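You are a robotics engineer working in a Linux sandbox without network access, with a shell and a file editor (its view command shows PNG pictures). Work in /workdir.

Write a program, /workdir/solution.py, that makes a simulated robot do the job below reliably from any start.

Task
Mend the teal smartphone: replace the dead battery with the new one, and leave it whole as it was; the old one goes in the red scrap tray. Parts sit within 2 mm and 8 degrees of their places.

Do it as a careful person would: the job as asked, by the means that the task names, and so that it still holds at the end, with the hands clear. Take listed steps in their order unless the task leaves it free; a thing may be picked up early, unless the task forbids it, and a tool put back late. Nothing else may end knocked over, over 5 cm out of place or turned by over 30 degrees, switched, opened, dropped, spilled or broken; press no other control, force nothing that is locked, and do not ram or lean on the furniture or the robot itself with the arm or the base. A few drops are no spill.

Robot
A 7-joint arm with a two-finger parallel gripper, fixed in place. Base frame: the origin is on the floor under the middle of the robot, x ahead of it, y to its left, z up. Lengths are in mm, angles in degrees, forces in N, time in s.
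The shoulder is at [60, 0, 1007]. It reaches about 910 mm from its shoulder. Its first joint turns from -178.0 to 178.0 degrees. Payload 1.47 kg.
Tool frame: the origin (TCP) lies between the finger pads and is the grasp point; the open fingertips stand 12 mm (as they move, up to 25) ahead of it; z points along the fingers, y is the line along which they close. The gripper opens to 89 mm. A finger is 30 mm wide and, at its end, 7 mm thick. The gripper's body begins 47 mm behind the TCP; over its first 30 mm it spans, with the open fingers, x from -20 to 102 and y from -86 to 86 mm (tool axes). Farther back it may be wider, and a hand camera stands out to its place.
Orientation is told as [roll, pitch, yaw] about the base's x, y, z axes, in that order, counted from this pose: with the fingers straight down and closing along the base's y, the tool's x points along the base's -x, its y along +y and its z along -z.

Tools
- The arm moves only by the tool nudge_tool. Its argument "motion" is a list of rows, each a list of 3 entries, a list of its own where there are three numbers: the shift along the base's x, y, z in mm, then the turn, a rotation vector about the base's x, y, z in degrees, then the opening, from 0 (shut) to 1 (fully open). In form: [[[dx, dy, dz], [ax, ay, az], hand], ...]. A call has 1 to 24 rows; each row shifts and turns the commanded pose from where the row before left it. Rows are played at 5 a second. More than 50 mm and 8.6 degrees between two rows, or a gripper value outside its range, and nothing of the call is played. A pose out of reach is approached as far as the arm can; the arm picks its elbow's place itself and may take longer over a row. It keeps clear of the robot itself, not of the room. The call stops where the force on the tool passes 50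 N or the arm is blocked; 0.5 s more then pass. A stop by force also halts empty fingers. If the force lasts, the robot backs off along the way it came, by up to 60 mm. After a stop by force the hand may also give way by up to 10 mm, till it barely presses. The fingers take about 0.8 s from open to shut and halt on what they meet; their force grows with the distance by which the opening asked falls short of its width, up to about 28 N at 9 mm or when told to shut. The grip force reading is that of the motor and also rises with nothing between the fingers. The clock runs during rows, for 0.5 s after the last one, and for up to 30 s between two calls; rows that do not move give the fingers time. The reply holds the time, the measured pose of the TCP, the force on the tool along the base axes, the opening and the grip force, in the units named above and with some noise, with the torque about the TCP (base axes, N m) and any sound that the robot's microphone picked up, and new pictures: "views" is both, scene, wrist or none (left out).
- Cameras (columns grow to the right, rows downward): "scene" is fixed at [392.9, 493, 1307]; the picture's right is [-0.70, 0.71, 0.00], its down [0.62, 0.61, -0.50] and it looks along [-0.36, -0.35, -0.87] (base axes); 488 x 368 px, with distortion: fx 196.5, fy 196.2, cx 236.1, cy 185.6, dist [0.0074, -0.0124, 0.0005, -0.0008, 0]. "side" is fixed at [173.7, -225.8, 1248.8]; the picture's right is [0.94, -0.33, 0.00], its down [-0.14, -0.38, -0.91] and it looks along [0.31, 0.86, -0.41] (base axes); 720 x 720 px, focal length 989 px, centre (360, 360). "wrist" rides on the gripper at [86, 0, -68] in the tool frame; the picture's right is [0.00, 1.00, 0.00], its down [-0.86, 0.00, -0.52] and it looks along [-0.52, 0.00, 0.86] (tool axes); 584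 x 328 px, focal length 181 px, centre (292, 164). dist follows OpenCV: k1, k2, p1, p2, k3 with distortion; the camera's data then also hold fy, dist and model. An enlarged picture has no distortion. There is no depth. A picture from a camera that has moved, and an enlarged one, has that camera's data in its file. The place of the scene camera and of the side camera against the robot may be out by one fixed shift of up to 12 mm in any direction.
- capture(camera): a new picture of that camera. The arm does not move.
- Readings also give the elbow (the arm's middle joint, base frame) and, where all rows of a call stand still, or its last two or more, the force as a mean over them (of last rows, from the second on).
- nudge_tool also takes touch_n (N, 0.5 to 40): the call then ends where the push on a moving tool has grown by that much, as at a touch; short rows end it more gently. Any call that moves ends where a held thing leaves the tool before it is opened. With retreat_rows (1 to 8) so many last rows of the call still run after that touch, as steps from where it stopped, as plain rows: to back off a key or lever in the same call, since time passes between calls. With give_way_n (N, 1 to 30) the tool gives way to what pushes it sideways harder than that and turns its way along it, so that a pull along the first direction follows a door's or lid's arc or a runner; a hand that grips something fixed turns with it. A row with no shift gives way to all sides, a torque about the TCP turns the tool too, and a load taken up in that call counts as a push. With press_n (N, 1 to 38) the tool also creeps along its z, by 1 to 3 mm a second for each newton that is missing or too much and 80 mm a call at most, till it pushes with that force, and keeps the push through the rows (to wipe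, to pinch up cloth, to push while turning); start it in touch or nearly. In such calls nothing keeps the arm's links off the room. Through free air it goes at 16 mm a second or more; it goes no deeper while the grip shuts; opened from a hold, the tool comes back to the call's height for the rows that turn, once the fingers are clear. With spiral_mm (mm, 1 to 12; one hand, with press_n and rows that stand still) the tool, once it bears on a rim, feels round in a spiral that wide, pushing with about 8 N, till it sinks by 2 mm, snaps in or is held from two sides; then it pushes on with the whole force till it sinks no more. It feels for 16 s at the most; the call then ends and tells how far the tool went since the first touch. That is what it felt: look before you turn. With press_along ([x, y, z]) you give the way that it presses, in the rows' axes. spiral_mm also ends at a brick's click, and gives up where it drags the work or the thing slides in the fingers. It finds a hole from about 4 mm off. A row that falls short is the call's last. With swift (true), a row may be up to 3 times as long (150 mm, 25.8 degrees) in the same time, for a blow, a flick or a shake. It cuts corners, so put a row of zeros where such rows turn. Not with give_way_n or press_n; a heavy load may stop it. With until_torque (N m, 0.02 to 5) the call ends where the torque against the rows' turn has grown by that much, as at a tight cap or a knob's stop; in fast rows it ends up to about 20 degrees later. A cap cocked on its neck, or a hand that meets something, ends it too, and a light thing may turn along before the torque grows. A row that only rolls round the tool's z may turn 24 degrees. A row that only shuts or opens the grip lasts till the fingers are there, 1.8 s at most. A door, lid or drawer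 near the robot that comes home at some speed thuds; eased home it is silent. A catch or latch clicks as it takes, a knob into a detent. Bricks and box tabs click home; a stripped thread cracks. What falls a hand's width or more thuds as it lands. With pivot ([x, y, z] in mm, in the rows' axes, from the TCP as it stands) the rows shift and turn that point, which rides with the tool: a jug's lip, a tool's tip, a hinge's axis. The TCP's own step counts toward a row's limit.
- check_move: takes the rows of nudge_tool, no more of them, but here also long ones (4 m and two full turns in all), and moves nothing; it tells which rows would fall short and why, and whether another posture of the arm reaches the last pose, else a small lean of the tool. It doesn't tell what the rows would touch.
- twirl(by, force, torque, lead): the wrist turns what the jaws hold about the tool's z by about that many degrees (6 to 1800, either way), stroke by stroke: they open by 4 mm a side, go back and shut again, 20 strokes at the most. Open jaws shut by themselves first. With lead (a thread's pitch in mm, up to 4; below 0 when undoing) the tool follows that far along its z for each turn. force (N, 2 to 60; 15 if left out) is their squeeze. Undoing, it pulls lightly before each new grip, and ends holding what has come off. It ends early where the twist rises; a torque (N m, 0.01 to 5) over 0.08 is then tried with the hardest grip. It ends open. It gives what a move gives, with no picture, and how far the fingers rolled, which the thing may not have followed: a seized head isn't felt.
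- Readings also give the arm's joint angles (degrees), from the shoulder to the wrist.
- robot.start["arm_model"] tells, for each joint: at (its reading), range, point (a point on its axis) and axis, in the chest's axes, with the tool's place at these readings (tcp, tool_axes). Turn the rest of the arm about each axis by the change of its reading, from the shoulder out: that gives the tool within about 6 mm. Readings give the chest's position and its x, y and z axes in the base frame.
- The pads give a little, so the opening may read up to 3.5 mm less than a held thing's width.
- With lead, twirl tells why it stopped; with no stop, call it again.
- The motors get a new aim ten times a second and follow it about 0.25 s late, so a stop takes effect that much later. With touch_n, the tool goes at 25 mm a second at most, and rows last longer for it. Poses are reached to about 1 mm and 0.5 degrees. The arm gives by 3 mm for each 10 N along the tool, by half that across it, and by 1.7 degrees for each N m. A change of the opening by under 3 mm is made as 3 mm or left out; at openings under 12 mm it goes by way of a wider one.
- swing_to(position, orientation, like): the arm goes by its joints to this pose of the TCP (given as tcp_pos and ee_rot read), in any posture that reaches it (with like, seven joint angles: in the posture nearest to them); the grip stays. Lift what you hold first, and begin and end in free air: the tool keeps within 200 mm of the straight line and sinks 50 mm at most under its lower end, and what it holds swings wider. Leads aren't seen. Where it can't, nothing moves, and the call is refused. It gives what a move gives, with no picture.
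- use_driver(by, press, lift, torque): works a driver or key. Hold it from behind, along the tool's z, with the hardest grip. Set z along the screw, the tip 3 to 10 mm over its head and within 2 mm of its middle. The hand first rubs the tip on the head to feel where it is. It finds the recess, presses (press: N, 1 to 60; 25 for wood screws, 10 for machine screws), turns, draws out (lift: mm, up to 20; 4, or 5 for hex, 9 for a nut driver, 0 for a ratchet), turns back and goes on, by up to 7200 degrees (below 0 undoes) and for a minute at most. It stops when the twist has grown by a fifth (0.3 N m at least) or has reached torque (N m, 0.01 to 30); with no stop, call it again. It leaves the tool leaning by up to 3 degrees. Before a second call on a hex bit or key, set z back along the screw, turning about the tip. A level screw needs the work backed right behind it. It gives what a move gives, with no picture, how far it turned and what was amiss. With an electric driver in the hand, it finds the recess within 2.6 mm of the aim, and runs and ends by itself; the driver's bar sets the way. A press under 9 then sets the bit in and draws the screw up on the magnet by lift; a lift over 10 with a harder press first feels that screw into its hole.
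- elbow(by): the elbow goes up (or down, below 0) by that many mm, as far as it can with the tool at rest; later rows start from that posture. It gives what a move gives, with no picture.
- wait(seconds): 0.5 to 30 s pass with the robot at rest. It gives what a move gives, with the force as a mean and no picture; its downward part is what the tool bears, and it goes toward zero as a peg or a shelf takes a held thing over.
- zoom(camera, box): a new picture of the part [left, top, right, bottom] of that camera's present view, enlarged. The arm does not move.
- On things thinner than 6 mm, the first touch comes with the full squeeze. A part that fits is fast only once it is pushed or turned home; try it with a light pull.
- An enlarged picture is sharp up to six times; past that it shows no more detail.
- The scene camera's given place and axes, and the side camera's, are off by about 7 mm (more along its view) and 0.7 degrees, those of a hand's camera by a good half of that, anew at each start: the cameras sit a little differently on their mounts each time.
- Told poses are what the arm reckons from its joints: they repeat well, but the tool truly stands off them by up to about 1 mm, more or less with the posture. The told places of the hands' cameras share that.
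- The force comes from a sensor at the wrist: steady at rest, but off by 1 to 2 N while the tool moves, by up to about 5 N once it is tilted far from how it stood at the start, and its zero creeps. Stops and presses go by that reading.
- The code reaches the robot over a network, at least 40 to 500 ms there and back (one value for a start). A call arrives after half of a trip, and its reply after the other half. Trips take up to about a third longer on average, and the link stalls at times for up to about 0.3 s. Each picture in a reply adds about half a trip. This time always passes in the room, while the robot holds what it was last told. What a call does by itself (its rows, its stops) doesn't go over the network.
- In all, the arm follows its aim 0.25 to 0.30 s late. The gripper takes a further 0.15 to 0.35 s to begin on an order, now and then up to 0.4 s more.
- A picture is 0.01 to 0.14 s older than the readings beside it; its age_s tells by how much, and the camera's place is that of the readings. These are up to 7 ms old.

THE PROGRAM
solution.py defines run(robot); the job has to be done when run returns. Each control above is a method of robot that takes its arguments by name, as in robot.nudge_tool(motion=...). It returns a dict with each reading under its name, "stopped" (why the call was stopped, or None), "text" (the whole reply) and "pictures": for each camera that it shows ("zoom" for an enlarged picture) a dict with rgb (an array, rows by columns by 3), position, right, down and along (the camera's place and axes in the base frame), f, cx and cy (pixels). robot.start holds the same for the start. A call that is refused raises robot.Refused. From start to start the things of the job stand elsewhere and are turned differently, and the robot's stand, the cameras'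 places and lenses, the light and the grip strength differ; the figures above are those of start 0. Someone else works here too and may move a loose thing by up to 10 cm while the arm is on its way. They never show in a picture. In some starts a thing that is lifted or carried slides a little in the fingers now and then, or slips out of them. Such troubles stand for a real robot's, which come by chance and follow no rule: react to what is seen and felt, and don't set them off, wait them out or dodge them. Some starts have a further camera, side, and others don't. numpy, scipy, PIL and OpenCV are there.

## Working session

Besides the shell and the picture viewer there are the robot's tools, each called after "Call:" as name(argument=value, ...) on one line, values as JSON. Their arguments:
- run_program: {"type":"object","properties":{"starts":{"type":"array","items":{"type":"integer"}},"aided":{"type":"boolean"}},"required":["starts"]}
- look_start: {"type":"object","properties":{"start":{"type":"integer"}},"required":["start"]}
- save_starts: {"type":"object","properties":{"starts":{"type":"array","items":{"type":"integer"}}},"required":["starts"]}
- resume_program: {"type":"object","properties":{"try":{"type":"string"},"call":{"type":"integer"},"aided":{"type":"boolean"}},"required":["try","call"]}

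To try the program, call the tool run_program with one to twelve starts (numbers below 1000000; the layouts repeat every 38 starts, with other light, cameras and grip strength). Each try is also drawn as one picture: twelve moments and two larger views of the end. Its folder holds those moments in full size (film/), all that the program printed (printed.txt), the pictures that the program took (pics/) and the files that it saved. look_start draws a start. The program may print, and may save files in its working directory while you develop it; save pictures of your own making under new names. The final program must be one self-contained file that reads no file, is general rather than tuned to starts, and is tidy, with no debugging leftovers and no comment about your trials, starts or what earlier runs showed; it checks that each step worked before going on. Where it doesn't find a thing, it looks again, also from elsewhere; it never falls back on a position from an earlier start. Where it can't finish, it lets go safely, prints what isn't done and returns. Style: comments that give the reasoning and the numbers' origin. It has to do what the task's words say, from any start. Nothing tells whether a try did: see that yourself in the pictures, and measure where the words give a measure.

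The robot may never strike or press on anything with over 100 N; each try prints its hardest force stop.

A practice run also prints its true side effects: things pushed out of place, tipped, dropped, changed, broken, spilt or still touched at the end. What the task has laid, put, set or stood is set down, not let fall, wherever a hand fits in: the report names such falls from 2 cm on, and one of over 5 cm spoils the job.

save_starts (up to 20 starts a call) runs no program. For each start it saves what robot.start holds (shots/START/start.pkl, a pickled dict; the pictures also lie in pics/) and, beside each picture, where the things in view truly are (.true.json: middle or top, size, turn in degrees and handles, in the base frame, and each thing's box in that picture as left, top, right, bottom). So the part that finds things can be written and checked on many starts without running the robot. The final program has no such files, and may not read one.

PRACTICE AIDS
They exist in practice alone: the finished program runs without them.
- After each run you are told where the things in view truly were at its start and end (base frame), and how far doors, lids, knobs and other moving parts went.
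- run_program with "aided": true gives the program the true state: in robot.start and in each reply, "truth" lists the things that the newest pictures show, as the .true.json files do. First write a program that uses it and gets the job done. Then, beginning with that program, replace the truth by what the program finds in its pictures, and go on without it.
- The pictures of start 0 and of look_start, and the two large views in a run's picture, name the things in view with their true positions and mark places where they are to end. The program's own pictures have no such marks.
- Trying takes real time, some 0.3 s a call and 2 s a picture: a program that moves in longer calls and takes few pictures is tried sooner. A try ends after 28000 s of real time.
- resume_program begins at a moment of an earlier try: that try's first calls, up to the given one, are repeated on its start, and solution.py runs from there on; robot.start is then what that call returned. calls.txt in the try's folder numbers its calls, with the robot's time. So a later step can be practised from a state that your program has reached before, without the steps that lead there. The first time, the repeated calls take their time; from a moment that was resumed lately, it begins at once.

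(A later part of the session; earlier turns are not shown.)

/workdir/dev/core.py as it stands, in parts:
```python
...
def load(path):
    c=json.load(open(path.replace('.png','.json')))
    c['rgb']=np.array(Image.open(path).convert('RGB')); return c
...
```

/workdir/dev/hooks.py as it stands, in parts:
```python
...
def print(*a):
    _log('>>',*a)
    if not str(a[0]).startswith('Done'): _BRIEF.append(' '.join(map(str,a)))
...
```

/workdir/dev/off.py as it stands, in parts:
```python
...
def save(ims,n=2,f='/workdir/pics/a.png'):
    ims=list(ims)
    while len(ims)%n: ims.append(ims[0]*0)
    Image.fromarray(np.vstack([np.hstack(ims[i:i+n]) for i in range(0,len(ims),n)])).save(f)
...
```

Call:
run_program(starts=[3824,3825,3826,3827,3828,3829,3830,3831,3832,3833,3834,3835], aided=false)

```text
start 3824: the program ran to its end; ended at 732 s after 432 calls; force stops 0; side effects: none; picture: runs/084_start3824/film.png
truly, at the start (base frame, mm): new battery middle [496.0, 347.0, 754.0], turned 44.0 degrees; smartphone cover middle [495.0, 509.0, 775.0], turned 45.0 degrees; red scrap tray top [343.0, 442.0, 744.0], turned 45.0 degrees; door lever middle [-130.0, 467.0, 1021.0], turned to -0.0 degrees (shut 0.0, open 40.0); scrap tray middle [343.0, 442.0, 752.0], turned 45.0 degrees; smartphone leaflet middle [336.0, 686.0, 873.0], turned 42.0 degrees; door middle [-334.0, 263.0, 999.0], turned to 0.0 degrees (shut 0.0, open 100.0)
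truly, at the end (base frame, mm): new battery middle [499.0, 506.0, 773.0], turned 45.0 degrees; smartphone cover middle [495.0, 509.0, 775.0], turned 45.0 degrees; dead battery middle [348.0, 447.0, 746.0], turned -45.0 degrees; red scrap tray top [343.0, 442.0, 744.0], turned 45.0 degrees; scrap tray middle [343.0, 442.0, 752.0], turned 45.0 degrees; smartphone leaflet middle [336.0, 686.0, 873.0], turned 42.0 degrees; battery rest middle [500.0, 342.0, 746.0], turned 44.0 degrees; polishing cloth middle [723.0, 760.0, 758.0], its own corners [[779.0, 748.0, 741.0], [766.0, 827.0, 751.0], [596.0, 755.0, 741.0], [738.0, 699.0, 741.0]], 24% lying open
truly, parts that move: door lever turns from 0 (shut) to 40 (open) degrees: -0 at the start, -0 to -0 on the way, -0 at the end; door turns from 0 (shut) to 100 (open) degrees: 0 at the start, 0 to 0 on the way, 0 at the end
Done: find the phone
Done: calibrate the hand camera
Done: take off the cover
Done: take out the coil plate
Done: take out the connector bracket
Done: put the dead battery in the scrap tray
Done: fit the new battery
Done: refit the connector bracket
Done: refit the coil plate
Done: refit the cover
Done: see that the dead battery is still in the tray
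Done: stand clear

start 3825: the program ran to its end; ended at 610 s after 433 calls; force stops 0; side effects: none; picture: runs/084_start3825/film.png
truly, at the start (base frame, mm): new battery middle [239.0, 408.0, 754.0], turned 31.0 degrees; smartphone cover middle [318.0, 615.0, 775.0], turned 45.0 degrees; red scrap tray top [196.0, 574.0, 744.0], turned -33.0 degrees; door lever middle [-307.0, 573.0, 1021.0], turned to -0.0 degrees (shut 0.0, open 40.0); scrap tray middle [196.0, 574.0, 752.0], turned -33.0 degrees; battery rest middle [242.0, 402.0, 746.0], turned 31.0 degrees
truly, at the end (base frame, mm): new battery middle [322.0, 611.0, 773.0], turned 45.0 degrees; smartphone cover middle [318.0, 615.0, 775.0], turned 45.0 degrees; dead battery middle [191.0, 574.0, 746.0], turned -32.0 degrees; red scrap tray top [196.0, 574.0, 744.0], turned -33.0 degrees; scrap tray middle [196.0, 574.0, 752.0], turned -33.0 degrees; battery rest middle [242.0, 402.0, 746.0], turned 31.0 degrees; smartphone leaflet middle [180.0, 847.0, 873.0], turned 50.0 degrees; polishing cloth middle [546.0, 866.0, 758.0], its own corners [[602.0, 854.0, 741.0], [589.0, 933.0, 751.0], [419.0, 861.0, 741.0], [561.0, 805.0, 741.0]], 24% lying open
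truly, parts that move: door lever turns from 0 (shut) to 40 (open) degrees: -0 at the start, -0 to -0 on the way, -0 at the end
Done: find the phone
Done: calibrate the hand camera
Done: take off the cover
Done: take out the coil plate
Done: take out the connector bracket
Done: put the dead battery in the scrap tray
Done: fit the new battery
Done: refit the connector bracket
Done: refit the coil plate
Done: refit the cover
Done: see that the dead battery is still in the tray
Done: stand clear

start 3826: the program ran to its end; ended at 1069 s after 575 calls; force stops 0; side effects: none; picture: runs/084_start3826/film.png
truly, at the start (base frame, mm): new battery middle [463.0, 385.0, 754.0], turned 40.0 degrees; smartphone cover middle [495.0, 509.0, 775.0], turned 45.0 degrees; red scrap tray top [343.0, 442.0, 744.0], turned 45.0 degrees; battery rest middle [467.0, 380.0, 746.0], turned 40.0 degrees; scrap tray middle [343.0, 442.0, 752.0], turned 45.0 degrees
truly, at the end (base frame, mm): new battery middle [499.0, 506.0, 773.0], turned 45.0 degrees; smartphone cover middle [495.0, 509.0, 775.0], turned 45.0 degrees; dead battery middle [345.0, 443.0, 746.0], turned -45.0 degrees; red scrap tray top [343.0, 442.0, 744.0], turned 45.0 degrees; scrap tray middle [343.0, 442.0, 752.0], turned 45.0 degrees; battery rest middle [467.0, 380.0, 746.0], turned 40.0 degrees; smartphone leaflet middle [329.0, 700.0, 873.0], turned 48.0 degrees; polishing cloth middle [723.0, 760.0, 758.0], its own corners [[779.0, 748.0, 741.0], [766.0, 827.0, 751.0], [596.0, 755.0, 741.0], [738.0, 699.0, 741.0]], 24% lying open
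Done: find the phone
Done: calibrate the hand camera
Done: take off the cover
Setback (take out the coil plate): it slipped out of the fingers
Done: take out the coil plate
Done: take out the connector bracket
Done: put the dead battery in the scrap tray
Setback (fit the new battery): it slipped out of the fingers
Setback (fit the new battery): it slipped out of the fingers
Done: fit the new battery
Done: refit the connector bracket
Done: refit the coil plate
Done: refit the cover
Done: see that the dead battery is still in the tray
Done: stand clear

start 3827: the program ran to its end; ended at 773 s after 466 calls; force stops 0; side effects: none; picture: runs/084_start3827/film.png
truly, at the start (base frame, mm): new battery middle [429.0, 456.0, 754.0], turned 50.0 degrees; smartphone cover middle [389.0, 615.0, 775.0], turned 45.0 degrees; red scrap tray top [237.0, 548.0, 744.0], turned 45.0 degrees; battery rest middle [434.0, 452.0, 746.0], turned 50.0 degrees; scrap tray middle [237.0, 548.0, 752.0], turned 45.0 degrees
truly, at the end (base frame, mm): new battery middle [393.0, 612.0, 773.0], turned 45.0 degrees; smartphone cover middle [389.0, 615.0, 775.0], turned 45.0 degrees; dead battery middle [238.0, 550.0, 746.0], turned -45.0 degrees; red scrap tray top [237.0, 548.0, 744.0], turned 45.0 degrees; scrap tray middle [237.0, 548.0, 752.0], turned 45.0 degrees; smartphone leaflet middle [162.0, 771.0, 873.0], turned 48.0 degrees; battery rest middle [434.0, 452.0, 746.0], turned 50.0 degrees; polishing cloth middle [617.0, 866.0, 758.0], its own corners [[673.0, 854.0, 741.0], [660.0, 933.0, 751.0], [490.0, 861.0, 741.0], [632.0, 805.0, 741.0]], 24% lying open
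Done: find the phone
Done: calibrate the hand camera
Done: take off the cover
Done: take out the coil plate
Done: take out the connector bracket
Done: put the dead battery in the scrap tray
Done: fit the new battery
Setback (refit the connector bracket): it slipped out of the fingers
Done: refit the connector bracket
Done: refit the coil plate
Done: refit the cover
Done: see that the dead battery is still in the tray
Done: stand clear

start 3828: the program ran to its end; ended at 659 s after 486 calls; force stops 0; side effects: none; picture: runs/084_start3828/film.png
truly, at the start (base frame, mm): new battery middle [405.0, 392.0, 754.0], turned 75.0 degrees; smartphone cover middle [460.0, 545.0, 775.0], turned 45.0 degrees; red scrap tray top [307.0, 477.0, 744.0], turned 45.0 degrees; battery rest middle [411.0, 390.0, 746.0], turned 75.0 degrees; scrap tray middle [307.0, 477.0, 752.0], turned 45.0 degrees; smartphone leaflet middle [251.0, 707.0, 873.0], turned 41.0 degrees
truly, at the end (base frame, mm): new battery middle [463.0, 541.0, 773.0], turned 45.0 degrees; smartphone cover middle [460.0, 545.0, 775.0], turned 45.0 degrees; dead battery middle [305.0, 474.0, 746.0], turned -45.0 degrees; red scrap tray top [307.0, 477.0, 744.0], turned 45.0 degrees; scrap tray middle [307.0, 477.0, 752.0], turned 45.0 degrees; battery rest middle [411.0, 390.0, 746.0], turned 75.0 degrees; smartphone leaflet middle [251.0, 707.0, 873.0], turned 41.0 degrees; polishing cloth middle [688.0, 795.0, 758.0], its own corners [[743.0, 783.0, 741.0], [731.0, 862.0, 751.0], [561.0, 791.0, 741.0], [702.0, 734.0, 741.0]], 24% lying open
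Done: find the phone
Done: calibrate the hand camera
Done: take off the cover
Setback (take out the coil plate): it slipped out of the fingers
Done: take out the coil plate
Done: take out the connector bracket
Done: put the dead battery in the scrap tray
Done: fit the new battery
Done: refit the connector bracket
Done: refit the coil plate
Done: refit the cover
Done: see that the dead battery is still in the tray
Done: stand clear

start 3829: the program ran to its end; ended at 567 s after 449 calls; force stops 0; side effects: none; picture: runs/084_start3829/film.png
truly, at the start (base frame, mm): new battery middle [452.0, 354.0, 754.0], turned 12.0 degrees; smartphone cover middle [460.0, 545.0, 775.0], turned 45.0 degrees; red scrap tray top [343.0, 494.0, 744.0], turned -52.0 degrees; battery rest middle [454.0, 348.0, 746.0], turned 12.0 degrees; scrap tray middle [343.0, 494.0, 752.0], turned -52.0 degrees
truly, at the end (base frame, mm): new battery middle [463.0, 541.0, 773.0], turned 45.0 degrees; smartphone cover middle [460.0, 545.0, 775.0], turned 45.0 degrees; dead battery middle [337.0, 497.0, 746.0], turned -52.0 degrees; red scrap tray top [343.0, 494.0, 744.0], turned -52.0 degrees; scrap tray middle [343.0, 494.0, 752.0], turned -52.0 degrees; smartphone leaflet middle [289.0, 724.0, 873.0], turned 49.0 degrees; battery rest middle [454.0, 348.0, 746.0], turned 12.0 degrees; polishing cloth middle [688.0, 795.0, 758.0], its own corners [[743.0, 783.0, 741.0], [731.0, 862.0, 751.0], [561.0, 791.0, 741.0], [702.0, 734.0, 741.0]], 24% lying open
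Done: find the phone
Done: calibrate the hand camera
Done: take off the cover
Done: take out the coil plate
Done: take out the connector bracket
Done: put the dead battery in the scrap tray
Done: fit the new battery
Done: refit the connector bracket
Done: refit the coil plate
Done: refit the cover
Done: see that the dead battery is still in the tray
Done: stand clear

start 3830: the program ran to its end; ended at 662 s after 449 calls; force stops 0; side effects: none; picture: runs/084_start3830/film.png
truly, at the start (base frame, mm): new battery middle [454.0, 386.0, 754.0], turned 45.0 degrees; smartphone cover middle [460.0, 545.0, 775.0], turned 45.0 degrees; red scrap tray top [336.0, 484.0, 744.0], turned -24.0 degrees; scrap tray middle [336.0, 484.0, 752.0], turned -24.0 degrees; battery rest middle [458.0, 381.0, 746.0], turned 45.0 degrees; door lever middle [-165.0, 502.0, 1021.0], turned to -0.0 degrees (shut 0.0, open 40.0); smartphone leaflet middle [288.0, 730.0, 873.0], turned 47.0 degrees
truly, at the end (base frame, mm): new battery middle [463.0, 541.0, 773.0], turned 45.0 degrees; smartphone cover middle [460.0, 545.0, 775.0], turned 45.0 degrees; dead battery middle [337.0, 487.0, 746.0], turned -24.0 degrees; red scrap tray top [336.0, 484.0, 744.0], turned -24.0 degrees; scrap tray middle [336.0, 484.0, 752.0], turned -24.0 degrees; smartphone leaflet middle [288.0, 730.0, 873.0], turned 47.0 degrees; battery rest middle [458.0, 381.0, 746.0], turned 45.0 degrees; polishing cloth middle [688.0, 795.0, 758.0], its own corners [[743.0, 783.0, 741.0], [731.0, 862.0, 751.0], [561.0, 791.0, 741.0], [702.0, 734.0, 741.0]], 24% lying open
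truly, parts that move: door lever turns from 0 (shut) to 40 (open) degrees: -0 at the start, -0 to -0 on the way, -0 at the end
Done: find the phone
Done: calibrate the hand camera
Done: take off the cover
Done: take out the coil plate
Done: take out the connector bracket
Done: put the dead battery in the scrap tray
Done: fit the new battery
Done: refit the connector bracket
Done: refit the coil plate
Done: refit the cover
Done: see that the dead battery is still in the tray
Done: stand clear

start 3831: the program ran to its end; ended at 639 s after 471 calls; force stops 0; side effects: none; picture: runs/084_start3831/film.png
truly, at the start (base frame, mm): new battery middle [450.0, 380.0, 754.0], turned 13.0 degrees; smartphone cover middle [495.0, 509.0, 775.0], turned 45.0 degrees; red scrap tray top [343.0, 442.0, 744.0], turned 45.0 degrees; door lever middle [-130.0, 467.0, 1021.0], turned to -0.0 degrees (shut 0.0, open 40.0); door middle [-334.0, 263.0, 999.0], turned to 0.0 degrees (shut 0.0, open 100.0)
truly, at the end (base frame, mm): new battery middle [499.0, 505.0, 773.0], turned 45.0 degrees; smartphone cover middle [495.0, 509.0, 775.0], turned 45.0 degrees; dead battery middle [344.0, 443.0, 746.0], turned -45.0 degrees; red scrap tray top [343.0, 442.0, 744.0], turned 45.0 degrees; scrap tray middle [343.0, 442.0, 752.0], turned 45.0 degrees; battery rest middle [452.0, 373.0, 746.0], turned 13.0 degrees; smartphone leaflet middle [349.0, 730.0, 873.0], turned 49.0 degrees; polishing cloth middle [723.0, 760.0, 758.0], its own corners [[779.0, 748.0, 741.0], [766.0, 827.0, 751.0], [596.0, 755.0, 741.0], [738.0, 699.0, 741.0]], 24% lying open
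truly, parts that move: door lever turns from 0 (shut) to 40 (open) degrees: -0 at the start, -0 to -0 on the way, -0 at the end; door turns from 0 (shut) to 100 (open) degrees: 0 at the start, 0 to 0 on the way, 0 at the end
Done: find the phone
Done: calibrate the hand camera
Done: take off the cover
Done: take out the coil plate
Done: take out the connector bracket
Done: put the dead battery in the scrap tray
Done: fit the new battery
Done: refit the connector bracket
Done: refit the coil plate
Setback (refit the cover): the fingers do not close on it
Done: refit the cover
Done: see that the dead battery is still in the tray
Done: stand clear

start 3832: the program ran to its end; ended at 629 s after 450 calls; force stops 0; side effects: none; picture: runs/084_start3832/film.png
truly, at the start (base frame, mm): new battery middle [253.0, 413.0, 754.0], turned 28.0 degrees; smartphone cover middle [283.0, 580.0, 775.0], turned 45.0 degrees; red scrap tray top [131.0, 513.0, 744.0], turned 45.0 degrees; scrap tray middle [131.0, 513.0, 752.0], turned 45.0 degrees; battery rest middle [256.0, 407.0, 746.0], turned 28.0 degrees; smartphone leaflet middle [132.0, 807.0, 873.0], turned 45.0 degrees
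truly, at the end (base frame, mm): new battery middle [287.0, 576.0, 773.0], turned 45.0 degrees; smartphone cover middle [283.0, 580.0, 775.0], turned 45.0 degrees; dead battery middle [132.0, 514.0, 746.0], turned -45.0 degrees; red scrap tray top [131.0, 513.0, 744.0], turned 45.0 degrees; scrap tray middle [131.0, 513.0, 752.0], turned 45.0 degrees; battery rest middle [256.0, 407.0, 746.0], turned 28.0 degrees; smartphone leaflet middle [132.0, 807.0, 873.0], turned 45.0 degrees; polishing cloth middle [511.0, 831.0, 758.0], its own corners [[567.0, 819.0, 741.0], [554.0, 898.0, 751.0], [384.0, 826.0, 741.0], [526.0, 770.0, 741.0]], 24% lying open
Done: find the phone
Done: calibrate the hand camera
Done: take off the cover
Done: take out the coil plate
Done: take out the connector bracket
Done: put the dead battery in the scrap tray
Done: fit the new battery
Done: refit the connector bracket
Done: refit the coil plate
Done: refit the cover
Done: see that the dead battery is still in the tray
Done: stand clear

start 3833: the program ran to its end; ended at 650 s after 433 calls; force stops 0; side effects: none; picture: runs/084_start3833/film.png
truly, at the start (base frame, mm): new battery middle [462.0, 378.0, 754.0], turned 69.0 degrees; smartphone cover middle [460.0, 545.0, 775.0], turned 45.0 degrees; red scrap tray top [353.0, 487.0, 744.0], turned -54.0 degrees; battery rest middle [468.0, 375.0, 746.0], turned 69.0 degrees
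truly, at the end (base frame, mm): new battery middle [463.0, 541.0, 773.0], turned 45.0 degrees; smartphone cover middle [460.0, 545.0, 775.0], turned 45.0 degrees; dead battery middle [357.0, 490.0, 746.0], turned -54.0 degrees; red scrap tray top [353.0, 487.0, 744.0], turned -54.0 degrees; scrap tray middle [353.0, 487.0, 752.0], turned -54.0 degrees; battery rest middle [468.0, 375.0, 746.0], turned 69.0 degrees; smartphone leaflet middle [315.0, 769.0, 873.0], turned 51.0 degrees; polishing cloth middle [688.0, 795.0, 758.0], its own corners [[743.0, 783.0, 741.0], [731.0, 862.0, 751.0], [561.0, 791.0, 741.0], [702.0, 734.0, 741.0]], 24% lying open
Done: find the phone
Done: calibrate the hand camera
Done: take off the cover
Done: take out the coil plate
Done: take out the connector bracket
Done: put the dead battery in the scrap tray
Done: fit the new battery
Done: refit the connector bracket
Done: refit the coil plate
Done: refit the cover
Done: see that the dead battery is still in the tray
Done: stand clear

start 3834: the program ran to its end; ended at 856 s after 514 calls; force stops 0; side effects: none; picture: runs/084_start3834/film.png
truly, at the start (base frame, mm): new battery middle [414.0, 383.0, 754.0], turned 35.0 degrees; smartphone cover middle [389.0, 545.0, 775.0], turned 45.0 degrees; red scrap tray top [237.0, 477.0, 744.0], turned 45.0 degrees; scrap tray middle [237.0, 477.0, 752.0], turned 45.0 degrees; battery rest middle [417.0, 378.0, 746.0], turned 35.0 degrees; smartphone leaflet middle [236.0, 771.0, 873.0], turned 44.0 degrees
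truly, at the end (base frame, mm): new battery middle [393.0, 541.0, 773.0], turned 45.0 degrees; smartphone cover middle [389.0, 545.0, 775.0], turned 45.0 degrees; dead battery middle [238.0, 479.0, 746.0], turned -45.0 degrees; red scrap tray top [237.0, 477.0, 744.0], turned 45.0 degrees; scrap tray middle [237.0, 477.0, 752.0], turned 45.0 degrees; battery rest middle [417.0, 378.0, 746.0], turned 35.0 degrees; smartphone leaflet middle [236.0, 771.0, 873.0], turned 44.0 degrees; polishing cloth middle [617.0, 795.0, 758.0], its own corners [[673.0, 783.0, 741.0], [660.0, 862.0, 751.0], [490.0, 791.0, 741.0], [632.0, 734.0, 741.0]], 24% lying open
Done: find the phone
Done: calibrate the hand camera
Done: take off the cover
Done: take out the coil plate
Done: take out the connector bracket
Done: put the dead battery in the scrap tray
Done: fit the new battery
Done: refit the connector bracket
Setback (refit the coil plate): the fingers do not close on it
Done: refit the coil plate
Done: refit the cover
Done: see that the dead battery is still in the tray
Done: stand clear

start 3835: the program ran to its end; ended at 575 s after 433 calls; force stops 0; side effects: none; picture: runs/084_start3835/film.png
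truly, at the start (base frame, mm): new battery middle [381.0, 323.0, 754.0], turned 45.0 degrees; smartphone cover middle [424.0, 438.0, 775.0], turned 45.0 degrees; red scrap tray top [272.0, 371.0, 744.0], turned 45.0 degrees; battery rest middle [385.0, 319.0, 746.0], turned 45.0 degrees; scrap tray middle [272.0, 371.0, 752.0], turned 45.0 degrees
truly, at the end (base frame, mm): new battery middle [428.0, 435.0, 773.0], turned 45.0 degrees; smartphone cover middle [424.0, 438.0, 775.0], turned 45.0 degrees; dead battery middle [278.0, 377.0, 746.0], turned -45.0 degrees; red scrap tray top [272.0, 371.0, 744.0], turned 45.0 degrees; scrap tray middle [272.0, 371.0, 752.0], turned 45.0 degrees; battery rest middle [385.0, 319.0, 746.0], turned 45.0 degrees; smartphone leaflet middle [259.0, 639.0, 873.0], turned 43.0 degrees; polishing cloth middle [652.0, 689.0, 758.0], its own corners [[708.0, 677.0, 741.0], [695.0, 756.0, 751.0], [525.0, 685.0, 741.0], [667.0, 628.0, 741.0]], 24% lying open
Done: find the phone
Done: calibrate the hand camera
Done: take off the cover
Done: take out the coil plate
Done: take out the connector bracket
Done: put the dead battery in the scrap tray
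Done: fit the new battery
Done: refit the connector bracket
Done: refit the coil plate
Done: refit the cover
Done: see that the dead battery is still in the tray
Done: stand clear
```

View /workdir/pics/inside.png

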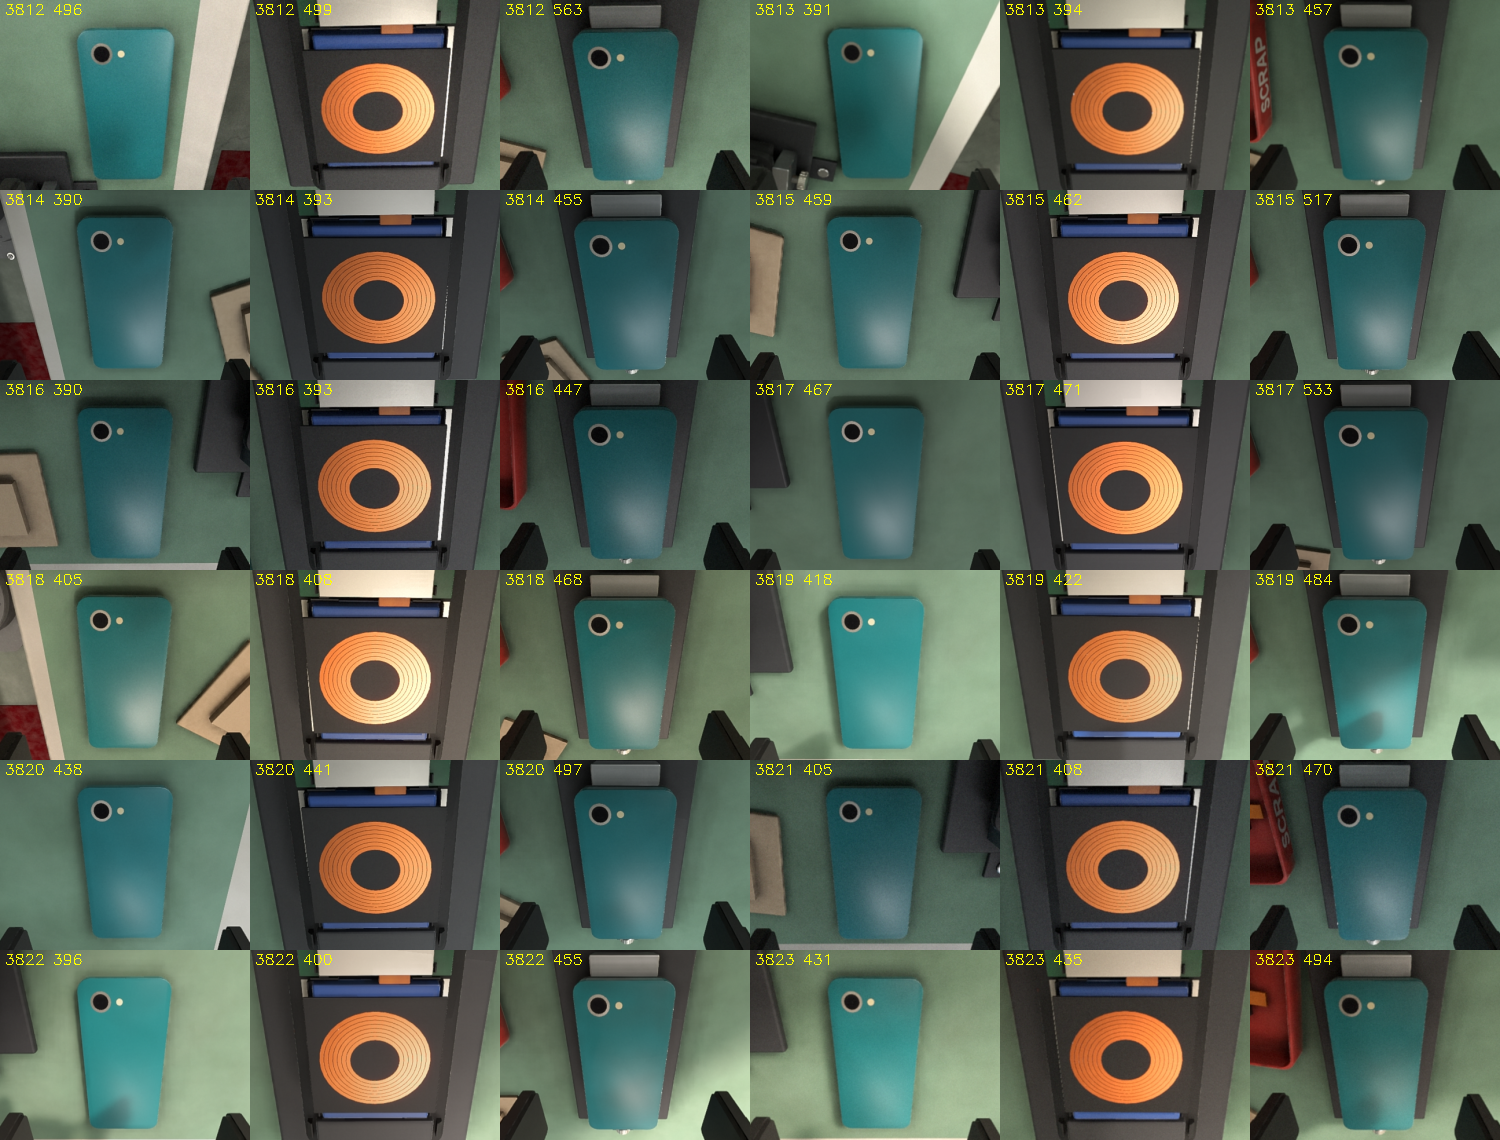

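Call:
run_program(starts=[3836,3837,7610,7648,7686,7601,7621,7625,7627,7629,7630,7633], aided=false)

```text
start 3836: the program ran to its end; ended at 580 s after 444 calls; force stops 0; side effects: none; picture: runs/085_start3836/film.png
truly, at the start (base frame, mm): new battery middle [293.0, 425.0, 754.0], turned 50.0 degrees; smartphone cover middle [353.0, 580.0, 775.0], turned 45.0 degrees; red scrap tray top [201.0, 513.0, 744.0], turned 45.0 degrees; battery rest middle [298.0, 421.0, 746.0], turned 50.0 degrees
truly, at the end (base frame, mm): new battery middle [357.0, 576.0, 773.0], turned 45.0 degrees; smartphone cover middle [353.0, 580.0, 775.0], turned 45.0 degrees; dead battery middle [208.0, 519.0, 746.0], turned -45.0 degrees; red scrap tray top [201.0, 513.0, 744.0], turned 45.0 degrees; scrap tray middle [201.0, 513.0, 752.0], turned 45.0 degrees; battery rest middle [298.0, 421.0, 746.0], turned 50.0 degrees; smartphone leaflet middle [205.0, 804.0, 873.0], turned 47.0 degrees; polishing cloth middle [582.0, 831.0, 758.0], its own corners [[637.0, 819.0, 741.0], [625.0, 898.0, 751.0], [454.0, 826.0, 741.0], [596.0, 770.0, 741.0]], 24% lying open
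Done: find the phone
Done: calibrate the hand camera
Done: take off the cover
Done: take out the coil plate
Done: take out the connector bracket
Done: put the dead battery in the scrap tray
Done: fit the new battery
Done: refit the connector bracket
Done: refit the coil plate
Done: refit the cover
Done: see that the dead battery is still in the tray
Done: stand clear

start 3837: the program ran to its end; ended at 749 s after 521 calls; force stops 0; side effects: none; picture: runs/085_start3837/film.png
truly, at the start (base frame, mm): new battery middle [308.0, 424.0, 754.0], turned 68.0 degrees; smartphone cover middle [353.0, 580.0, 775.0], turned 45.0 degrees; red scrap tray top [201.0, 513.0, 744.0], turned 45.0 degrees; door lever middle [-271.0, 538.0, 1021.0], turned to -0.0 degrees (shut 0.0, open 40.0); scrap tray middle [201.0, 513.0, 752.0], turned 45.0 degrees; battery rest middle [314.0, 422.0, 746.0], turned 68.0 degrees; smartphone leaflet middle [149.0, 745.0, 873.0], turned 45.0 degrees
truly, at the end (base frame, mm): new battery middle [357.0, 576.0, 773.0], turned 45.0 degrees; smartphone cover middle [353.0, 580.0, 775.0], turned 45.0 degrees; dead battery middle [200.0, 511.0, 746.0], turned -45.0 degrees; red scrap tray top [201.0, 513.0, 744.0], turned 45.0 degrees; scrap tray middle [201.0, 513.0, 752.0], turned 45.0 degrees; battery rest middle [314.0, 422.0, 746.0], turned 68.0 degrees; smartphone leaflet middle [149.0, 745.0, 873.0], turned 45.0 degrees; polishing cloth middle [582.0, 831.0, 758.0], its own corners [[637.0, 819.0, 741.0], [625.0, 898.0, 751.0], [454.0, 826.0, 741.0], [596.0, 770.0, 741.0]], 24% lying open
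truly, parts that move: door lever turns from 0 (shut) to 40 (open) degrees: -0 at the start, -0 to -0 on the way, -0 at the end
Done: find the phone
Done: calibrate the hand camera
Done: take off the cover
Done: take out the coil plate
Done: take out the connector bracket
Done: put the dead battery in the scrap tray
Done: fit the new battery
Done: refit the connector bracket
Done: refit the coil plate
Setback (refit the cover): the fingers do not close on it
Done: refit the cover
Done: see that the dead battery is still in the tray
Done: stand clear

start 7610: the program ran to its end; ended at 583 s after 445 calls; force stops 0; side effects: none; picture: runs/085_start7610/film.png
truly, at the start (base frame, mm): new battery middle [349.0, 447.0, 754.0], turned 34.0 degrees; smartphone cover middle [389.0, 615.0, 775.0], turned 45.0 degrees; red scrap tray top [261.0, 566.0, 744.0], turned -150.0 degrees; battery rest middle [353.0, 441.0, 746.0], turned 34.0 degrees; scrap tray middle [261.0, 566.0, 752.0], turned -150.0 degrees; smartphone leaflet middle [170.0, 776.0, 873.0], turned 45.0 degrees
truly, at the end (base frame, mm): new battery middle [393.0, 612.0, 773.0], turned 45.0 degrees; smartphone cover middle [389.0, 615.0, 775.0], turned 45.0 degrees; dead battery middle [269.0, 570.0, 746.0], turned -60.0 degrees; red scrap tray top [261.0, 566.0, 744.0], turned -150.0 degrees; scrap tray middle [261.0, 566.0, 752.0], turned -150.0 degrees; smartphone leaflet middle [170.0, 776.0, 873.0], turned 45.0 degrees; battery rest middle [353.0, 441.0, 746.0], turned 34.0 degrees; polishing cloth middle [617.0, 866.0, 758.0], its own corners [[673.0, 854.0, 741.0], [660.0, 933.0, 751.0], [490.0, 861.0, 741.0], [632.0, 805.0, 741.0]], 24% lying open
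Done: find the phone
Done: calibrate the hand camera
Done: take off the cover
Done: take out the coil plate
Done: take out the connector bracket
Done: put the dead battery in the scrap tray
Done: fit the new battery
Done: refit the connector bracket
Done: refit the coil plate
Done: refit the cover
Done: see that the dead battery is still in the tray
Done: stand clear

start 7648: the program ran to its end; ended at 620 s after 445 calls; force stops 0; side effects: none; picture: runs/085_start7648/film.png
truly, at the start (base frame, mm): new battery middle [349.0, 447.0, 754.0], turned 34.0 degrees; smartphone cover middle [389.0, 615.0, 775.0], turned 45.0 degrees; red scrap tray top [261.0, 566.0, 744.0], turned -150.0 degrees
truly, at the end (base frame, mm): new battery middle [393.0, 611.0, 773.0], turned 45.0 degrees; smartphone cover middle [389.0, 615.0, 775.0], turned 45.0 degrees; dead battery middle [257.0, 565.0, 746.0], turned -60.0 degrees; red scrap tray top [261.0, 566.0, 744.0], turned -150.0 degrees; scrap tray middle [261.0, 566.0, 752.0], turned -150.0 degrees; smartphone leaflet middle [170.0, 776.0, 873.0], turned 45.0 degrees; battery rest middle [353.0, 441.0, 746.0], turned 34.0 degrees; polishing cloth middle [617.0, 866.0, 758.0], its own corners [[673.0, 854.0, 741.0], [660.0, 933.0, 751.0], [490.0, 861.0, 741.0], [632.0, 805.0, 741.0]], 24% lying open
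Done: find the phone
Done: calibrate the hand camera
Done: take off the cover
Done: take out the coil plate
Done: take out the connector bracket
Done: put the dead battery in the scrap tray
Done: fit the new battery
Done: refit the connector bracket
Done: refit the coil plate
Done: refit the cover
Done: see that the dead battery is still in the tray
Done: stand clear

start 7686: the program ran to its end; ended at 926 s after 580 calls; force stops 0; side effects: none; picture: runs/085_start7686/film.png
truly, at the start (base frame, mm): new battery middle [349.0, 447.0, 754.0], turned 34.0 degrees; smartphone cover middle [389.0, 615.0, 775.0], turned 45.0 degrees; red scrap tray top [261.0, 566.0, 744.0], turned -150.0 degrees; battery rest middle [353.0, 441.0, 746.0], turned 34.0 degrees; scrap tray middle [261.0, 566.0, 752.0], turned -150.0 degrees; door lever middle [-236.0, 573.0, 1021.0], turned to -0.0 degrees (shut 0.0, open 40.0)
truly, at the end (base frame, mm): new battery middle [393.0, 611.0, 773.0], turned 45.0 degrees; smartphone cover middle [389.0, 615.0, 775.0], turned 45.0 degrees; dead battery middle [262.0, 567.0, 746.0], turned -60.0 degrees; red scrap tray top [261.0, 566.0, 744.0], turned -150.0 degrees; scrap tray middle [261.0, 566.0, 752.0], turned -150.0 degrees; smartphone leaflet middle [170.0, 776.0, 873.0], turned 45.0 degrees; battery rest middle [353.0, 441.0, 746.0], turned 34.0 degrees; polishing cloth middle [617.0, 866.0, 758.0], its own corners [[673.0, 854.0, 741.0], [660.0, 933.0, 751.0], [490.0, 861.0, 741.0], [632.0, 805.0, 741.0]], 24% lying open
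truly, parts that move: door lever turns from 0 (shut) to 40 (open) degrees: -0 at the start, -0 to -0 on the way, -0 at the end
Done: find the phone
Done: calibrate the hand camera
Done: take off the cover
Setback (take out the coil plate): it slipped out of the fingers
Done: take out the coil plate
Setback (take out the connector bracket): it slipped out of the fingers
Done: take out the connector bracket
Done: put the dead battery in the scrap tray
Done: fit the new battery
Done: refit the connector bracket
Setback (refit the coil plate): it slipped out of the fingers
Done: refit the coil plate
Done: refit the cover
Done: see that the dead battery is still in the tray
Done: stand clear

start 7601: the program ran to its end; ended at 581 s after 457 calls; force stops 0; side effects: none; picture: runs/085_start7601/film.png
truly, at the start (base frame, mm): new battery middle [348.0, 428.0, 754.0], turned 60.0 degrees; smartphone cover middle [353.0, 580.0, 775.0], turned 45.0 degrees; red scrap tray top [228.0, 550.0, 744.0], turned -42.0 degrees; scrap tray middle [228.0, 550.0, 752.0], turned -42.0 degrees; battery rest middle [354.0, 425.0, 746.0], turned 60.0 degrees; door lever middle [-271.0, 538.0, 1021.0], turned to -0.0 degrees (shut 0.0, open 40.0); smartphone leaflet middle [228.0, 833.0, 873.0], turned 49.0 degrees
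truly, at the end (base frame, mm): new battery middle [357.0, 576.0, 773.0], turned 45.0 degrees; smartphone cover middle [353.0, 580.0, 775.0], turned 45.0 degrees; dead battery middle [230.0, 552.0, 746.0], turned -42.0 degrees; red scrap tray top [228.0, 550.0, 744.0], turned -42.0 degrees; scrap tray middle [228.0, 550.0, 752.0], turned -42.0 degrees; battery rest middle [354.0, 425.0, 746.0], turned 60.0 degrees; smartphone leaflet middle [228.0, 833.0, 873.0], turned 49.0 degrees; polishing cloth middle [582.0, 831.0, 758.0], its own corners [[637.0, 819.0, 741.0], [625.0, 898.0, 751.0], [454.0, 826.0, 741.0], [596.0, 770.0, 741.0]], 24% lying open
truly, parts that move: door lever turns from 0 (shut) to 40 (open) degrees: -0 at the start, -0 to -0 on the way, -0 at the end
Done: find the phone
Done: calibrate the hand camera
Done: take off the cover
Done: take out the coil plate
Done: take out the connector bracket
Done: put the dead battery in the scrap tray
Done: fit the new battery
Setback (refit the connector bracket): it sits askew in the fingers
Done: refit the connector bracket
Done: refit the coil plate
Done: refit the cover
Done: see that the dead battery is still in the tray
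Done: stand clear

start 7621: the program ran to its end; ended at 1386 s after 629 calls; force stops 0; side effects: none; picture: runs/085_start7621/film.png
truly, at the start (base frame, mm): new battery middle [349.0, 377.0, 754.0], turned 37.0 degrees; smartphone cover middle [424.0, 580.0, 775.0], turned 45.0 degrees; red scrap tray top [305.0, 527.0, 744.0], turned 135.0 degrees; battery rest middle [353.0, 371.0, 746.0], turned 37.0 degrees
truly, at the end (base frame, mm): new battery middle [428.0, 576.0, 773.0], turned 45.0 degrees; smartphone cover middle [424.0, 580.0, 775.0], turned 45.0 degrees; dead battery middle [307.0, 530.0, 746.0], turned -45.0 degrees; red scrap tray top [305.0, 527.0, 744.0], turned 135.0 degrees; scrap tray middle [305.0, 527.0, 752.0], turned 135.0 degrees; battery rest middle [353.0, 371.0, 746.0], turned 37.0 degrees; smartphone leaflet middle [264.0, 805.0, 873.0], turned 48.0 degrees; polishing cloth middle [652.0, 831.0, 758.0], its own corners [[708.0, 819.0, 741.0], [695.0, 898.0, 751.0], [525.0, 826.0, 741.0], [667.0, 770.0, 741.0]], 24% lying open
truly, parts that move: door lever turns from 0 (shut) to 40 (open) degrees: -0 at the start, -0 to -0 on the way, -0 at the end
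Done: find the phone
Done: calibrate the hand camera
Done: take off the cover
Setback (take out the coil plate): it slipped out of the fingers
Done: take out the coil plate
Done: take out the connector bracket
Done: put the dead battery in the scrap tray
Done: fit the new battery
Done: refit the connector bracket
Done: refit the coil plate
Done: refit the cover
Done: see that the dead battery is still in the tray
Done: stand clear

start 7625: the program ran to its end; ended at 785 s after 493 calls; force stops 0; side effects: none; picture: runs/085_start7625/film.png
truly, at the start (base frame, mm): new battery middle [239.0, 408.0, 754.0], turned 31.0 degrees; smartphone cover middle [318.0, 615.0, 775.0], turned 45.0 degrees; red scrap tray top [196.0, 574.0, 744.0], turned -33.0 degrees; battery rest middle [242.0, 402.0, 746.0], turned 31.0 degrees
truly, at the end (base frame, mm): new battery middle [322.0, 612.0, 773.0], turned 45.0 degrees; smartphone cover middle [318.0, 615.0, 775.0], turned 45.0 degrees; dead battery middle [199.0, 579.0, 746.0], turned -33.0 degrees; red scrap tray top [196.0, 574.0, 744.0], turned -33.0 degrees; scrap tray middle [196.0, 574.0, 752.0], turned -33.0 degrees; battery rest middle [243.0, 402.0, 746.0], turned 31.0 degrees; smartphone leaflet middle [180.0, 847.0, 873.0], turned 50.0 degrees; polishing cloth middle [546.0, 866.0, 758.0], its own corners [[602.0, 854.0, 741.0], [589.0, 933.0, 751.0], [419.0, 861.0, 741.0], [561.0, 805.0, 741.0]], 24% lying open
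Done: find the phone
Done: calibrate the hand camera
Done: take off the cover
Done: take out the coil plate
Done: take out the connector bracket
Done: put the dead battery in the scrap tray
Setback (fit the new battery): it slipped out of the fingers
Done: fit the new battery
Done: refit the connector bracket
Done: refit the coil plate
Done: refit the cover
Done: see that the dead battery is still in the tray
Done: stand clear

start 7627: the program ran to its end; ended at 2158 s after 1564 calls; force stops 0; side effects: none; picture: runs/085_start7627/film.png
truly, at the start (base frame, mm): new battery middle [429.0, 456.0, 754.0], turned 50.0 degrees; smartphone cover middle [389.0, 615.0, 775.0], turned 45.0 degrees; red scrap tray top [237.0, 548.0, 744.0], turned 45.0 degrees; door lever middle [-236.0, 573.0, 1021.0], turned to -0.0 degrees (shut 0.0, open 40.0); door middle [-440.0, 369.0, 999.0], turned to 0.0 degrees (shut 0.0, open 100.0); scrap tray middle [237.0, 548.0, 752.0], turned 45.0 degrees
truly, at the end (base frame, mm): new battery middle [393.0, 611.0, 773.0], turned 45.0 degrees; smartphone cover middle [389.0, 615.0, 775.0], turned 45.0 degrees; dead battery middle [238.0, 549.0, 746.0], turned -45.0 degrees; red scrap tray top [237.0, 548.0, 744.0], turned 45.0 degrees; scrap tray middle [237.0, 548.0, 752.0], turned 45.0 degrees; smartphone leaflet middle [162.0, 771.0, 873.0], turned 48.0 degrees; battery rest middle [434.0, 451.0, 746.0], turned 50.0 degrees; polishing cloth middle [617.0, 866.0, 758.0], its own corners [[673.0, 854.0, 741.0], [660.0, 933.0, 751.0], [490.0, 861.0, 741.0], [632.0, 805.0, 741.0]], 24% lying open
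truly, parts that move: door lever turns from 0 (shut) to 40 (open) degrees: -0 at the start, -0 to -0 on the way, -0 at the end; door turns from 0 (shut) to 100 (open) degrees: 0 at the start, 0 to 0 on the way, 0 at the end
Done: find the phone
Done: calibrate the hand camera
Done: take off the cover
Done: take out the coil plate
Done: take out the connector bracket
Done: put the dead battery in the scrap tray
Done: fit the new battery
Setback (refit the connector bracket): it does not go down into its seat
Setback (refit the connector bracket): it does not go down into its seat
Setback (refit the connector bracket): it does not go down into its seat
Setback (refit the connector bracket): it sits askew in the fingers
Setback (refit the connector bracket): it sits askew in the fingers
Setback (refit the connector bracket): it sits askew in the fingers
Setback (refit the connector bracket): it does not go down into its seat
Setback (refit the connector bracket): it sits askew in the fingers
Setback (refit the connector bracket): it does not go down into its seat
Setback (refit the connector bracket): it does not go down into its seat
Done: refit the connector bracket
Done: refit the coil plate
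Done: refit the cover
Done: see that the dead battery is still in the tray
Done: stand clear

start 7629: the program ran to its end; ended at 548 s after 443 calls; force stops 0; side effects: none; picture: runs/085_start7629/film.png
truly, at the start (base frame, mm): new battery middle [452.0, 354.0, 754.0], turned 12.0 degrees; smartphone cover middle [460.0, 545.0, 775.0], turned 45.0 degrees; red scrap tray top [343.0, 494.0, 744.0], turned -52.0 degrees; scrap tray middle [343.0, 494.0, 752.0], turned -52.0 degrees; battery rest middle [454.0, 348.0, 746.0], turned 12.0 degrees; smartphone leaflet middle [289.0, 724.0, 873.0], turned 49.0 degrees
truly, at the end (base frame, mm): new battery middle [463.0, 541.0, 773.0], turned 45.0 degrees; smartphone cover middle [460.0, 545.0, 775.0], turned 45.0 degrees; dead battery middle [346.0, 496.0, 746.0], turned -52.0 degrees; red scrap tray top [343.0, 494.0, 744.0], turned -52.0 degrees; scrap tray middle [343.0, 494.0, 752.0], turned -52.0 degrees; smartphone leaflet middle [289.0, 724.0, 873.0], turned 49.0 degrees; battery rest middle [454.0, 348.0, 746.0], turned 12.0 degrees; polishing cloth middle [688.0, 795.0, 758.0], its own corners [[743.0, 783.0, 741.0], [731.0, 862.0, 751.0], [561.0, 791.0, 741.0], [702.0, 734.0, 741.0]], 24% lying open
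Done: find the phone
Done: calibrate the hand camera
Done: take off the cover
Done: take out the coil plate
Done: take out the connector bracket
Done: put the dead battery in the scrap tray
Done: fit the new battery
Done: refit the connector bracket
Done: refit the coil plate
Done: refit the cover
Done: see that the dead battery is still in the tray
Done: stand clear

start 7630: the program ran to its end; ended at 738 s after 455 calls; force stops 0; side effects: none; picture: runs/085_start7630/film.png
truly, at the start (base frame, mm): new battery middle [454.0, 386.0, 754.0], turned 45.0 degrees; smartphone cover middle [460.0, 545.0, 775.0], turned 45.0 degrees; red scrap tray top [336.0, 484.0, 744.0], turned -24.0 degrees; scrap tray middle [336.0, 484.0, 752.0], turned -24.0 degrees; battery rest middle [458.0, 381.0, 746.0], turned 45.0 degrees; smartphone leaflet middle [288.0, 730.0, 873.0], turned 47.0 degrees
truly, at the end (base frame, mm): new battery middle [464.0, 541.0, 773.0], turned 45.0 degrees; smartphone cover middle [460.0, 545.0, 775.0], turned 45.0 degrees; dead battery middle [338.0, 488.0, 746.0], turned -24.0 degrees; red scrap tray top [336.0, 484.0, 744.0], turned -24.0 degrees; scrap tray middle [336.0, 484.0, 752.0], turned -24.0 degrees; smartphone leaflet middle [288.0, 730.0, 873.0], turned 47.0 degrees; battery rest middle [458.0, 381.0, 746.0], turned 45.0 degrees; polishing cloth middle [688.0, 795.0, 758.0], its own corners [[743.0, 783.0, 741.0], [731.0, 862.0, 751.0], [561.0, 791.0, 741.0], [702.0, 734.0, 741.0]], 24% lying open
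Done: find the phone
Done: calibrate the hand camera
Done: take off the cover
Done: take out the coil plate
Done: take out the connector bracket
Done: put the dead battery in the scrap tray
Done: fit the new battery
Done: refit the connector bracket
Done: refit the coil plate
Done: refit the cover
Done: see that the dead battery is still in the tray
Done: stand clear

start 7633: the program ran to its end; ended at 616 s after 446 calls; force stops 0; side effects: none; picture: runs/085_start7633/film.png
truly, at the start (base frame, mm): new battery middle [462.0, 378.0, 754.0], turned 69.0 degrees; smartphone cover middle [460.0, 545.0, 775.0], turned 45.0 degrees; red scrap tray top [353.0, 487.0, 744.0], turned -54.0 degrees; battery rest middle [468.0, 375.0, 746.0], turned 69.0 degrees; scrap tray middle [353.0, 487.0, 752.0], turned -54.0 degrees
truly, at the end (base frame, mm): new battery middle [464.0, 541.0, 773.0], turned 45.0 degrees; smartphone cover middle [460.0, 545.0, 775.0], turned 45.0 degrees; dead battery middle [356.0, 489.0, 746.0], turned -54.0 degrees; red scrap tray top [353.0, 487.0, 744.0], turned -54.0 degrees; scrap tray middle [353.0, 487.0, 752.0], turned -54.0 degrees; battery rest middle [468.0, 375.0, 746.0], turned 69.0 degrees; smartphone leaflet middle [315.0, 769.0, 873.0], turned 51.0 degrees; polishing cloth middle [688.0, 795.0, 758.0], its own corners [[743.0, 783.0, 741.0], [731.0, 862.0, 751.0], [561.0, 791.0, 741.0], [702.0, 734.0, 741.0]], 24% lying open
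Done: find the phone
Done: calibrate the hand camera
Done: take off the cover
Done: take out the coil plate
Done: take out the connector bracket
Done: put the dead battery in the scrap tray
Done: fit the new battery
Done: refit the connector bracket
Done: refit the coil plate
Done: refit the cover
Done: see that the dead battery is still in the tray
Done: stand clear
```

```bash
cd /workdir && md5sum solution.py src_v9/final_solution.py.txt && python3 - <<'E'
import json,glob,numpy as np,math
d='/workdir/runs/085_start7627'
calls={int(l.split()[0]):l.split() for l in open(d+'/calls.txt')}
fs=sorted(glob.glob(d+'/pics/*.json'),key=lambda f:int(f.split('/')[-1].split('_')[0]))
fs=[f for f in fs if not f.split('/')[-1].startswith('000')]
cam=[n for n,c in calls.items() if c[3] in('zoom','capture')]
print(len(fs),len(cam))
for f,n in zip(fs,cam):
    if 'zoom' not in f: continue
    c=json.load(open(f)); p=np.array(c['position'])
    a=np.array(c['along']); r=np.array(c['right']); dn=np.array(c['down'])
    ray=a+r*(292-c['cx'])/c['f']+dn*(164-c['cy'])/c['f']
    q=p+ray*(776-p[2])/ray[2]
    rel=q[:2]-(389,615); u=(rel[0]+rel[1])/2**.5; v=(-rel[0]+rel[1])/2**.5
    t=float(calls[n][1])
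    if t<1000: print(f.split('/')[-1][:-10],n,t,round(u),round(v),round(c['f']),round(p[2]),end=' | ')
E
```

```text
1d7d84dbcc41a83888ddffc655776b01  solution.py
1d7d84dbcc41a83888ddffc655776b01  src_v9/final_solution.py.txt
246 246
003 3 3.1 -30 -21 1089 1098 | 004 4 4.3 23 -69 1078 1098 | 005 5 5.3 -552 -875 1078 1098 | 010 9 12.7 -15 3 706 1098 | 019 16 23.8 7 16 467 983 | 022 18 26.9 0 7 299 905 | 025 20 30.0 14 13 337 905 | 027 22 34.4 -14 14 336 906 | 030 24 37.3 5 12 378 906 | 032 26 39.3 1 12 380 905 | 051 41 61.7 0 14 383 896 | 070 56 84.7 -175 -77 378 874 | 081 65 97.7 -176 -54 427 896 | 090 73 107.2 0 -11 760 896 | 110 89 129.8 -96 -48 847 875 | 120 98 144.1 -96 -18 847 895 | 129 106 153.5 0 24 1089 930 | 152 126 180.8 70 29 1089 915 | 166 138 200.9 81 30 1078 929 | 177 148 215.0 0 -1 587 896 | 192 161 233.6 -161 59 618 877 | 208 176 257.3 -138 60 645 897 | 219 186 272.2 -86 -111 366 896 | 222 188 289.0 -71 -139 698 896 | 225 190 308.1 -85 -128 624 895 | 249 213 336.9 1 40 996 877 | 250 214 337.2 0 -13 618 877 | 277 239 370.5 0 -2 587 896 | 278 240 370.9 0 40 1078 896 | 295 256 395.9 82 29 1078 930 | 317 276 424.7 -1 42 1078 914 | 318 277 425.1 0 21 1078 914 | 332 291 443.5 0 41 1078 914 | 333 292 443.8 -1 20 1078 914 | 354 312 467.4 -1 42 1078 915 | 355 313 467.8 -1 21 1078 915 | 376 333 492.3 -1 42 1089 914 | 377 334 492.6 0 21 1089 914 | 396 352 513.8 0 42 1089 915 | 397 353 514.2 0 21 1078 915 | 420 375 543.9 70 20 1078 914 | 431 385 560.7 81 21 1089 930 | 440 394 576.3 81 21 1078 929 | 462 415 604.7 0 42 1078 914 | 463 416 605.0 1 20 1078 914 | 484 436 629.7 0 42 1078 914 | 485 437 630.1 -1 21 1078 914 | 506 457 654.0 -1 41 1089 916 | 507 458 654.4 0 20 1078 916 | 524 475 674.0 0 42 1078 916 | 525 476 674.4 0 21 1078 915 | 546 496 698.5 -1 42 1089 916 |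 547 497 698.9 -1 21 1078 916 | 567 516 725.5 70 30 1078 916 | 577 526 742.4 81 30 1078 930 | 588 536 758.5 81 28 1089 929 | 610 558 788.3 -1 42 1078 914 | 611 559 788.6 -1 21 1078 914 | 635 582 816.7 0 42 1089 914 | 636 583 817.1 -1 20 1078 914 | 654 601 839.0 -1 41 1078 914 | 655 602 839.4 0 21 1078 914 | 676 622 864.2 -1 41 1078 915 | 677 623 864.7 0 21 1078 915 | 696 641 886.8 0 41 1078 915 | 697 642 887.1 0 21 1078 915 | 715 660 913.8 69 16 1078 915 | 725 670 930.7 81 17 1078 930 | 735 679 945.7 81 17 1078 930 | 755 699 973.1 0 42 1089 915 | 756 700 973.5 -1 20 1078 915 | 760 704 981.2 72 20 1089 923 | 
```

```bash
cd /workdir && cat > /tmp/ov.py <<'E'
exec(open('/workdir/dev/off.py').read())
from PIL import ImageDraw
d='/workdir/runs/085_start7627/pics/'
ns=[129,152,277,278,317,318,333,355,377,397,463,485]
W=Image.new('RGB',(584*3,328*4))
for i,n in enumerate(ns):
    im=Image.open(d+f'{n:03d}_zoom.png').convert('RGB').resize((584,328)); ImageDraw.Draw(im).text((5,5),str(n),fill='yellow'); W.paste(im,(584*(i%3),328*(i//3)))
W.save('/workdir/pics/a.png')
E
python3 /tmp/ov.py; sed -n 276,313p runs/085_start7627/calls.txt | tr '\n' ';'
```

```text
276 424.7 s zoom;277 425.1 s zoom;278 427.0 s nudge_tool;279 428.2 s nudge_tool;280 430.0 s nudge_tool;281 431.4 s nudge_tool;282 432.7 s nudge_tool;283 434.1 s nudge_tool;284 435.5 s nudge_tool;285 436.8 s nudge_tool;286 438.2 s nudge_tool;287 439.5 s nudge_tool;288 440.9 s nudge_tool;289 442.1 s nudge_tool;290 443.3 s nudge_tool;291 443.5 s zoom;292 443.8 s zoom;293 445.1 s nudge_tool;294 446.1 s nudge_tool;295 447.1 s nudge_tool;296 448.0 s nudge_tool;297 449.0 s nudge_tool;298 449.9 s nudge_tool;299 450.9 s nudge_tool;300 452.1 s nudge_tool;301 453.8 s nudge_tool;302 455.2 s nudge_tool;303 456.6 s nudge_tool;304 458.0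 s nudge_tool;305 459.3 s nudge_tool;306 460.7 s nudge_tool;307 462.1 s nudge_tool;308 463.4 s nudge_tool;309 464.8 s nudge_tool;310 466.0 s nudge_tool;311 467.1 s nudge_tool;312 467.4 s zoom;313 467.8 s zoom;
```

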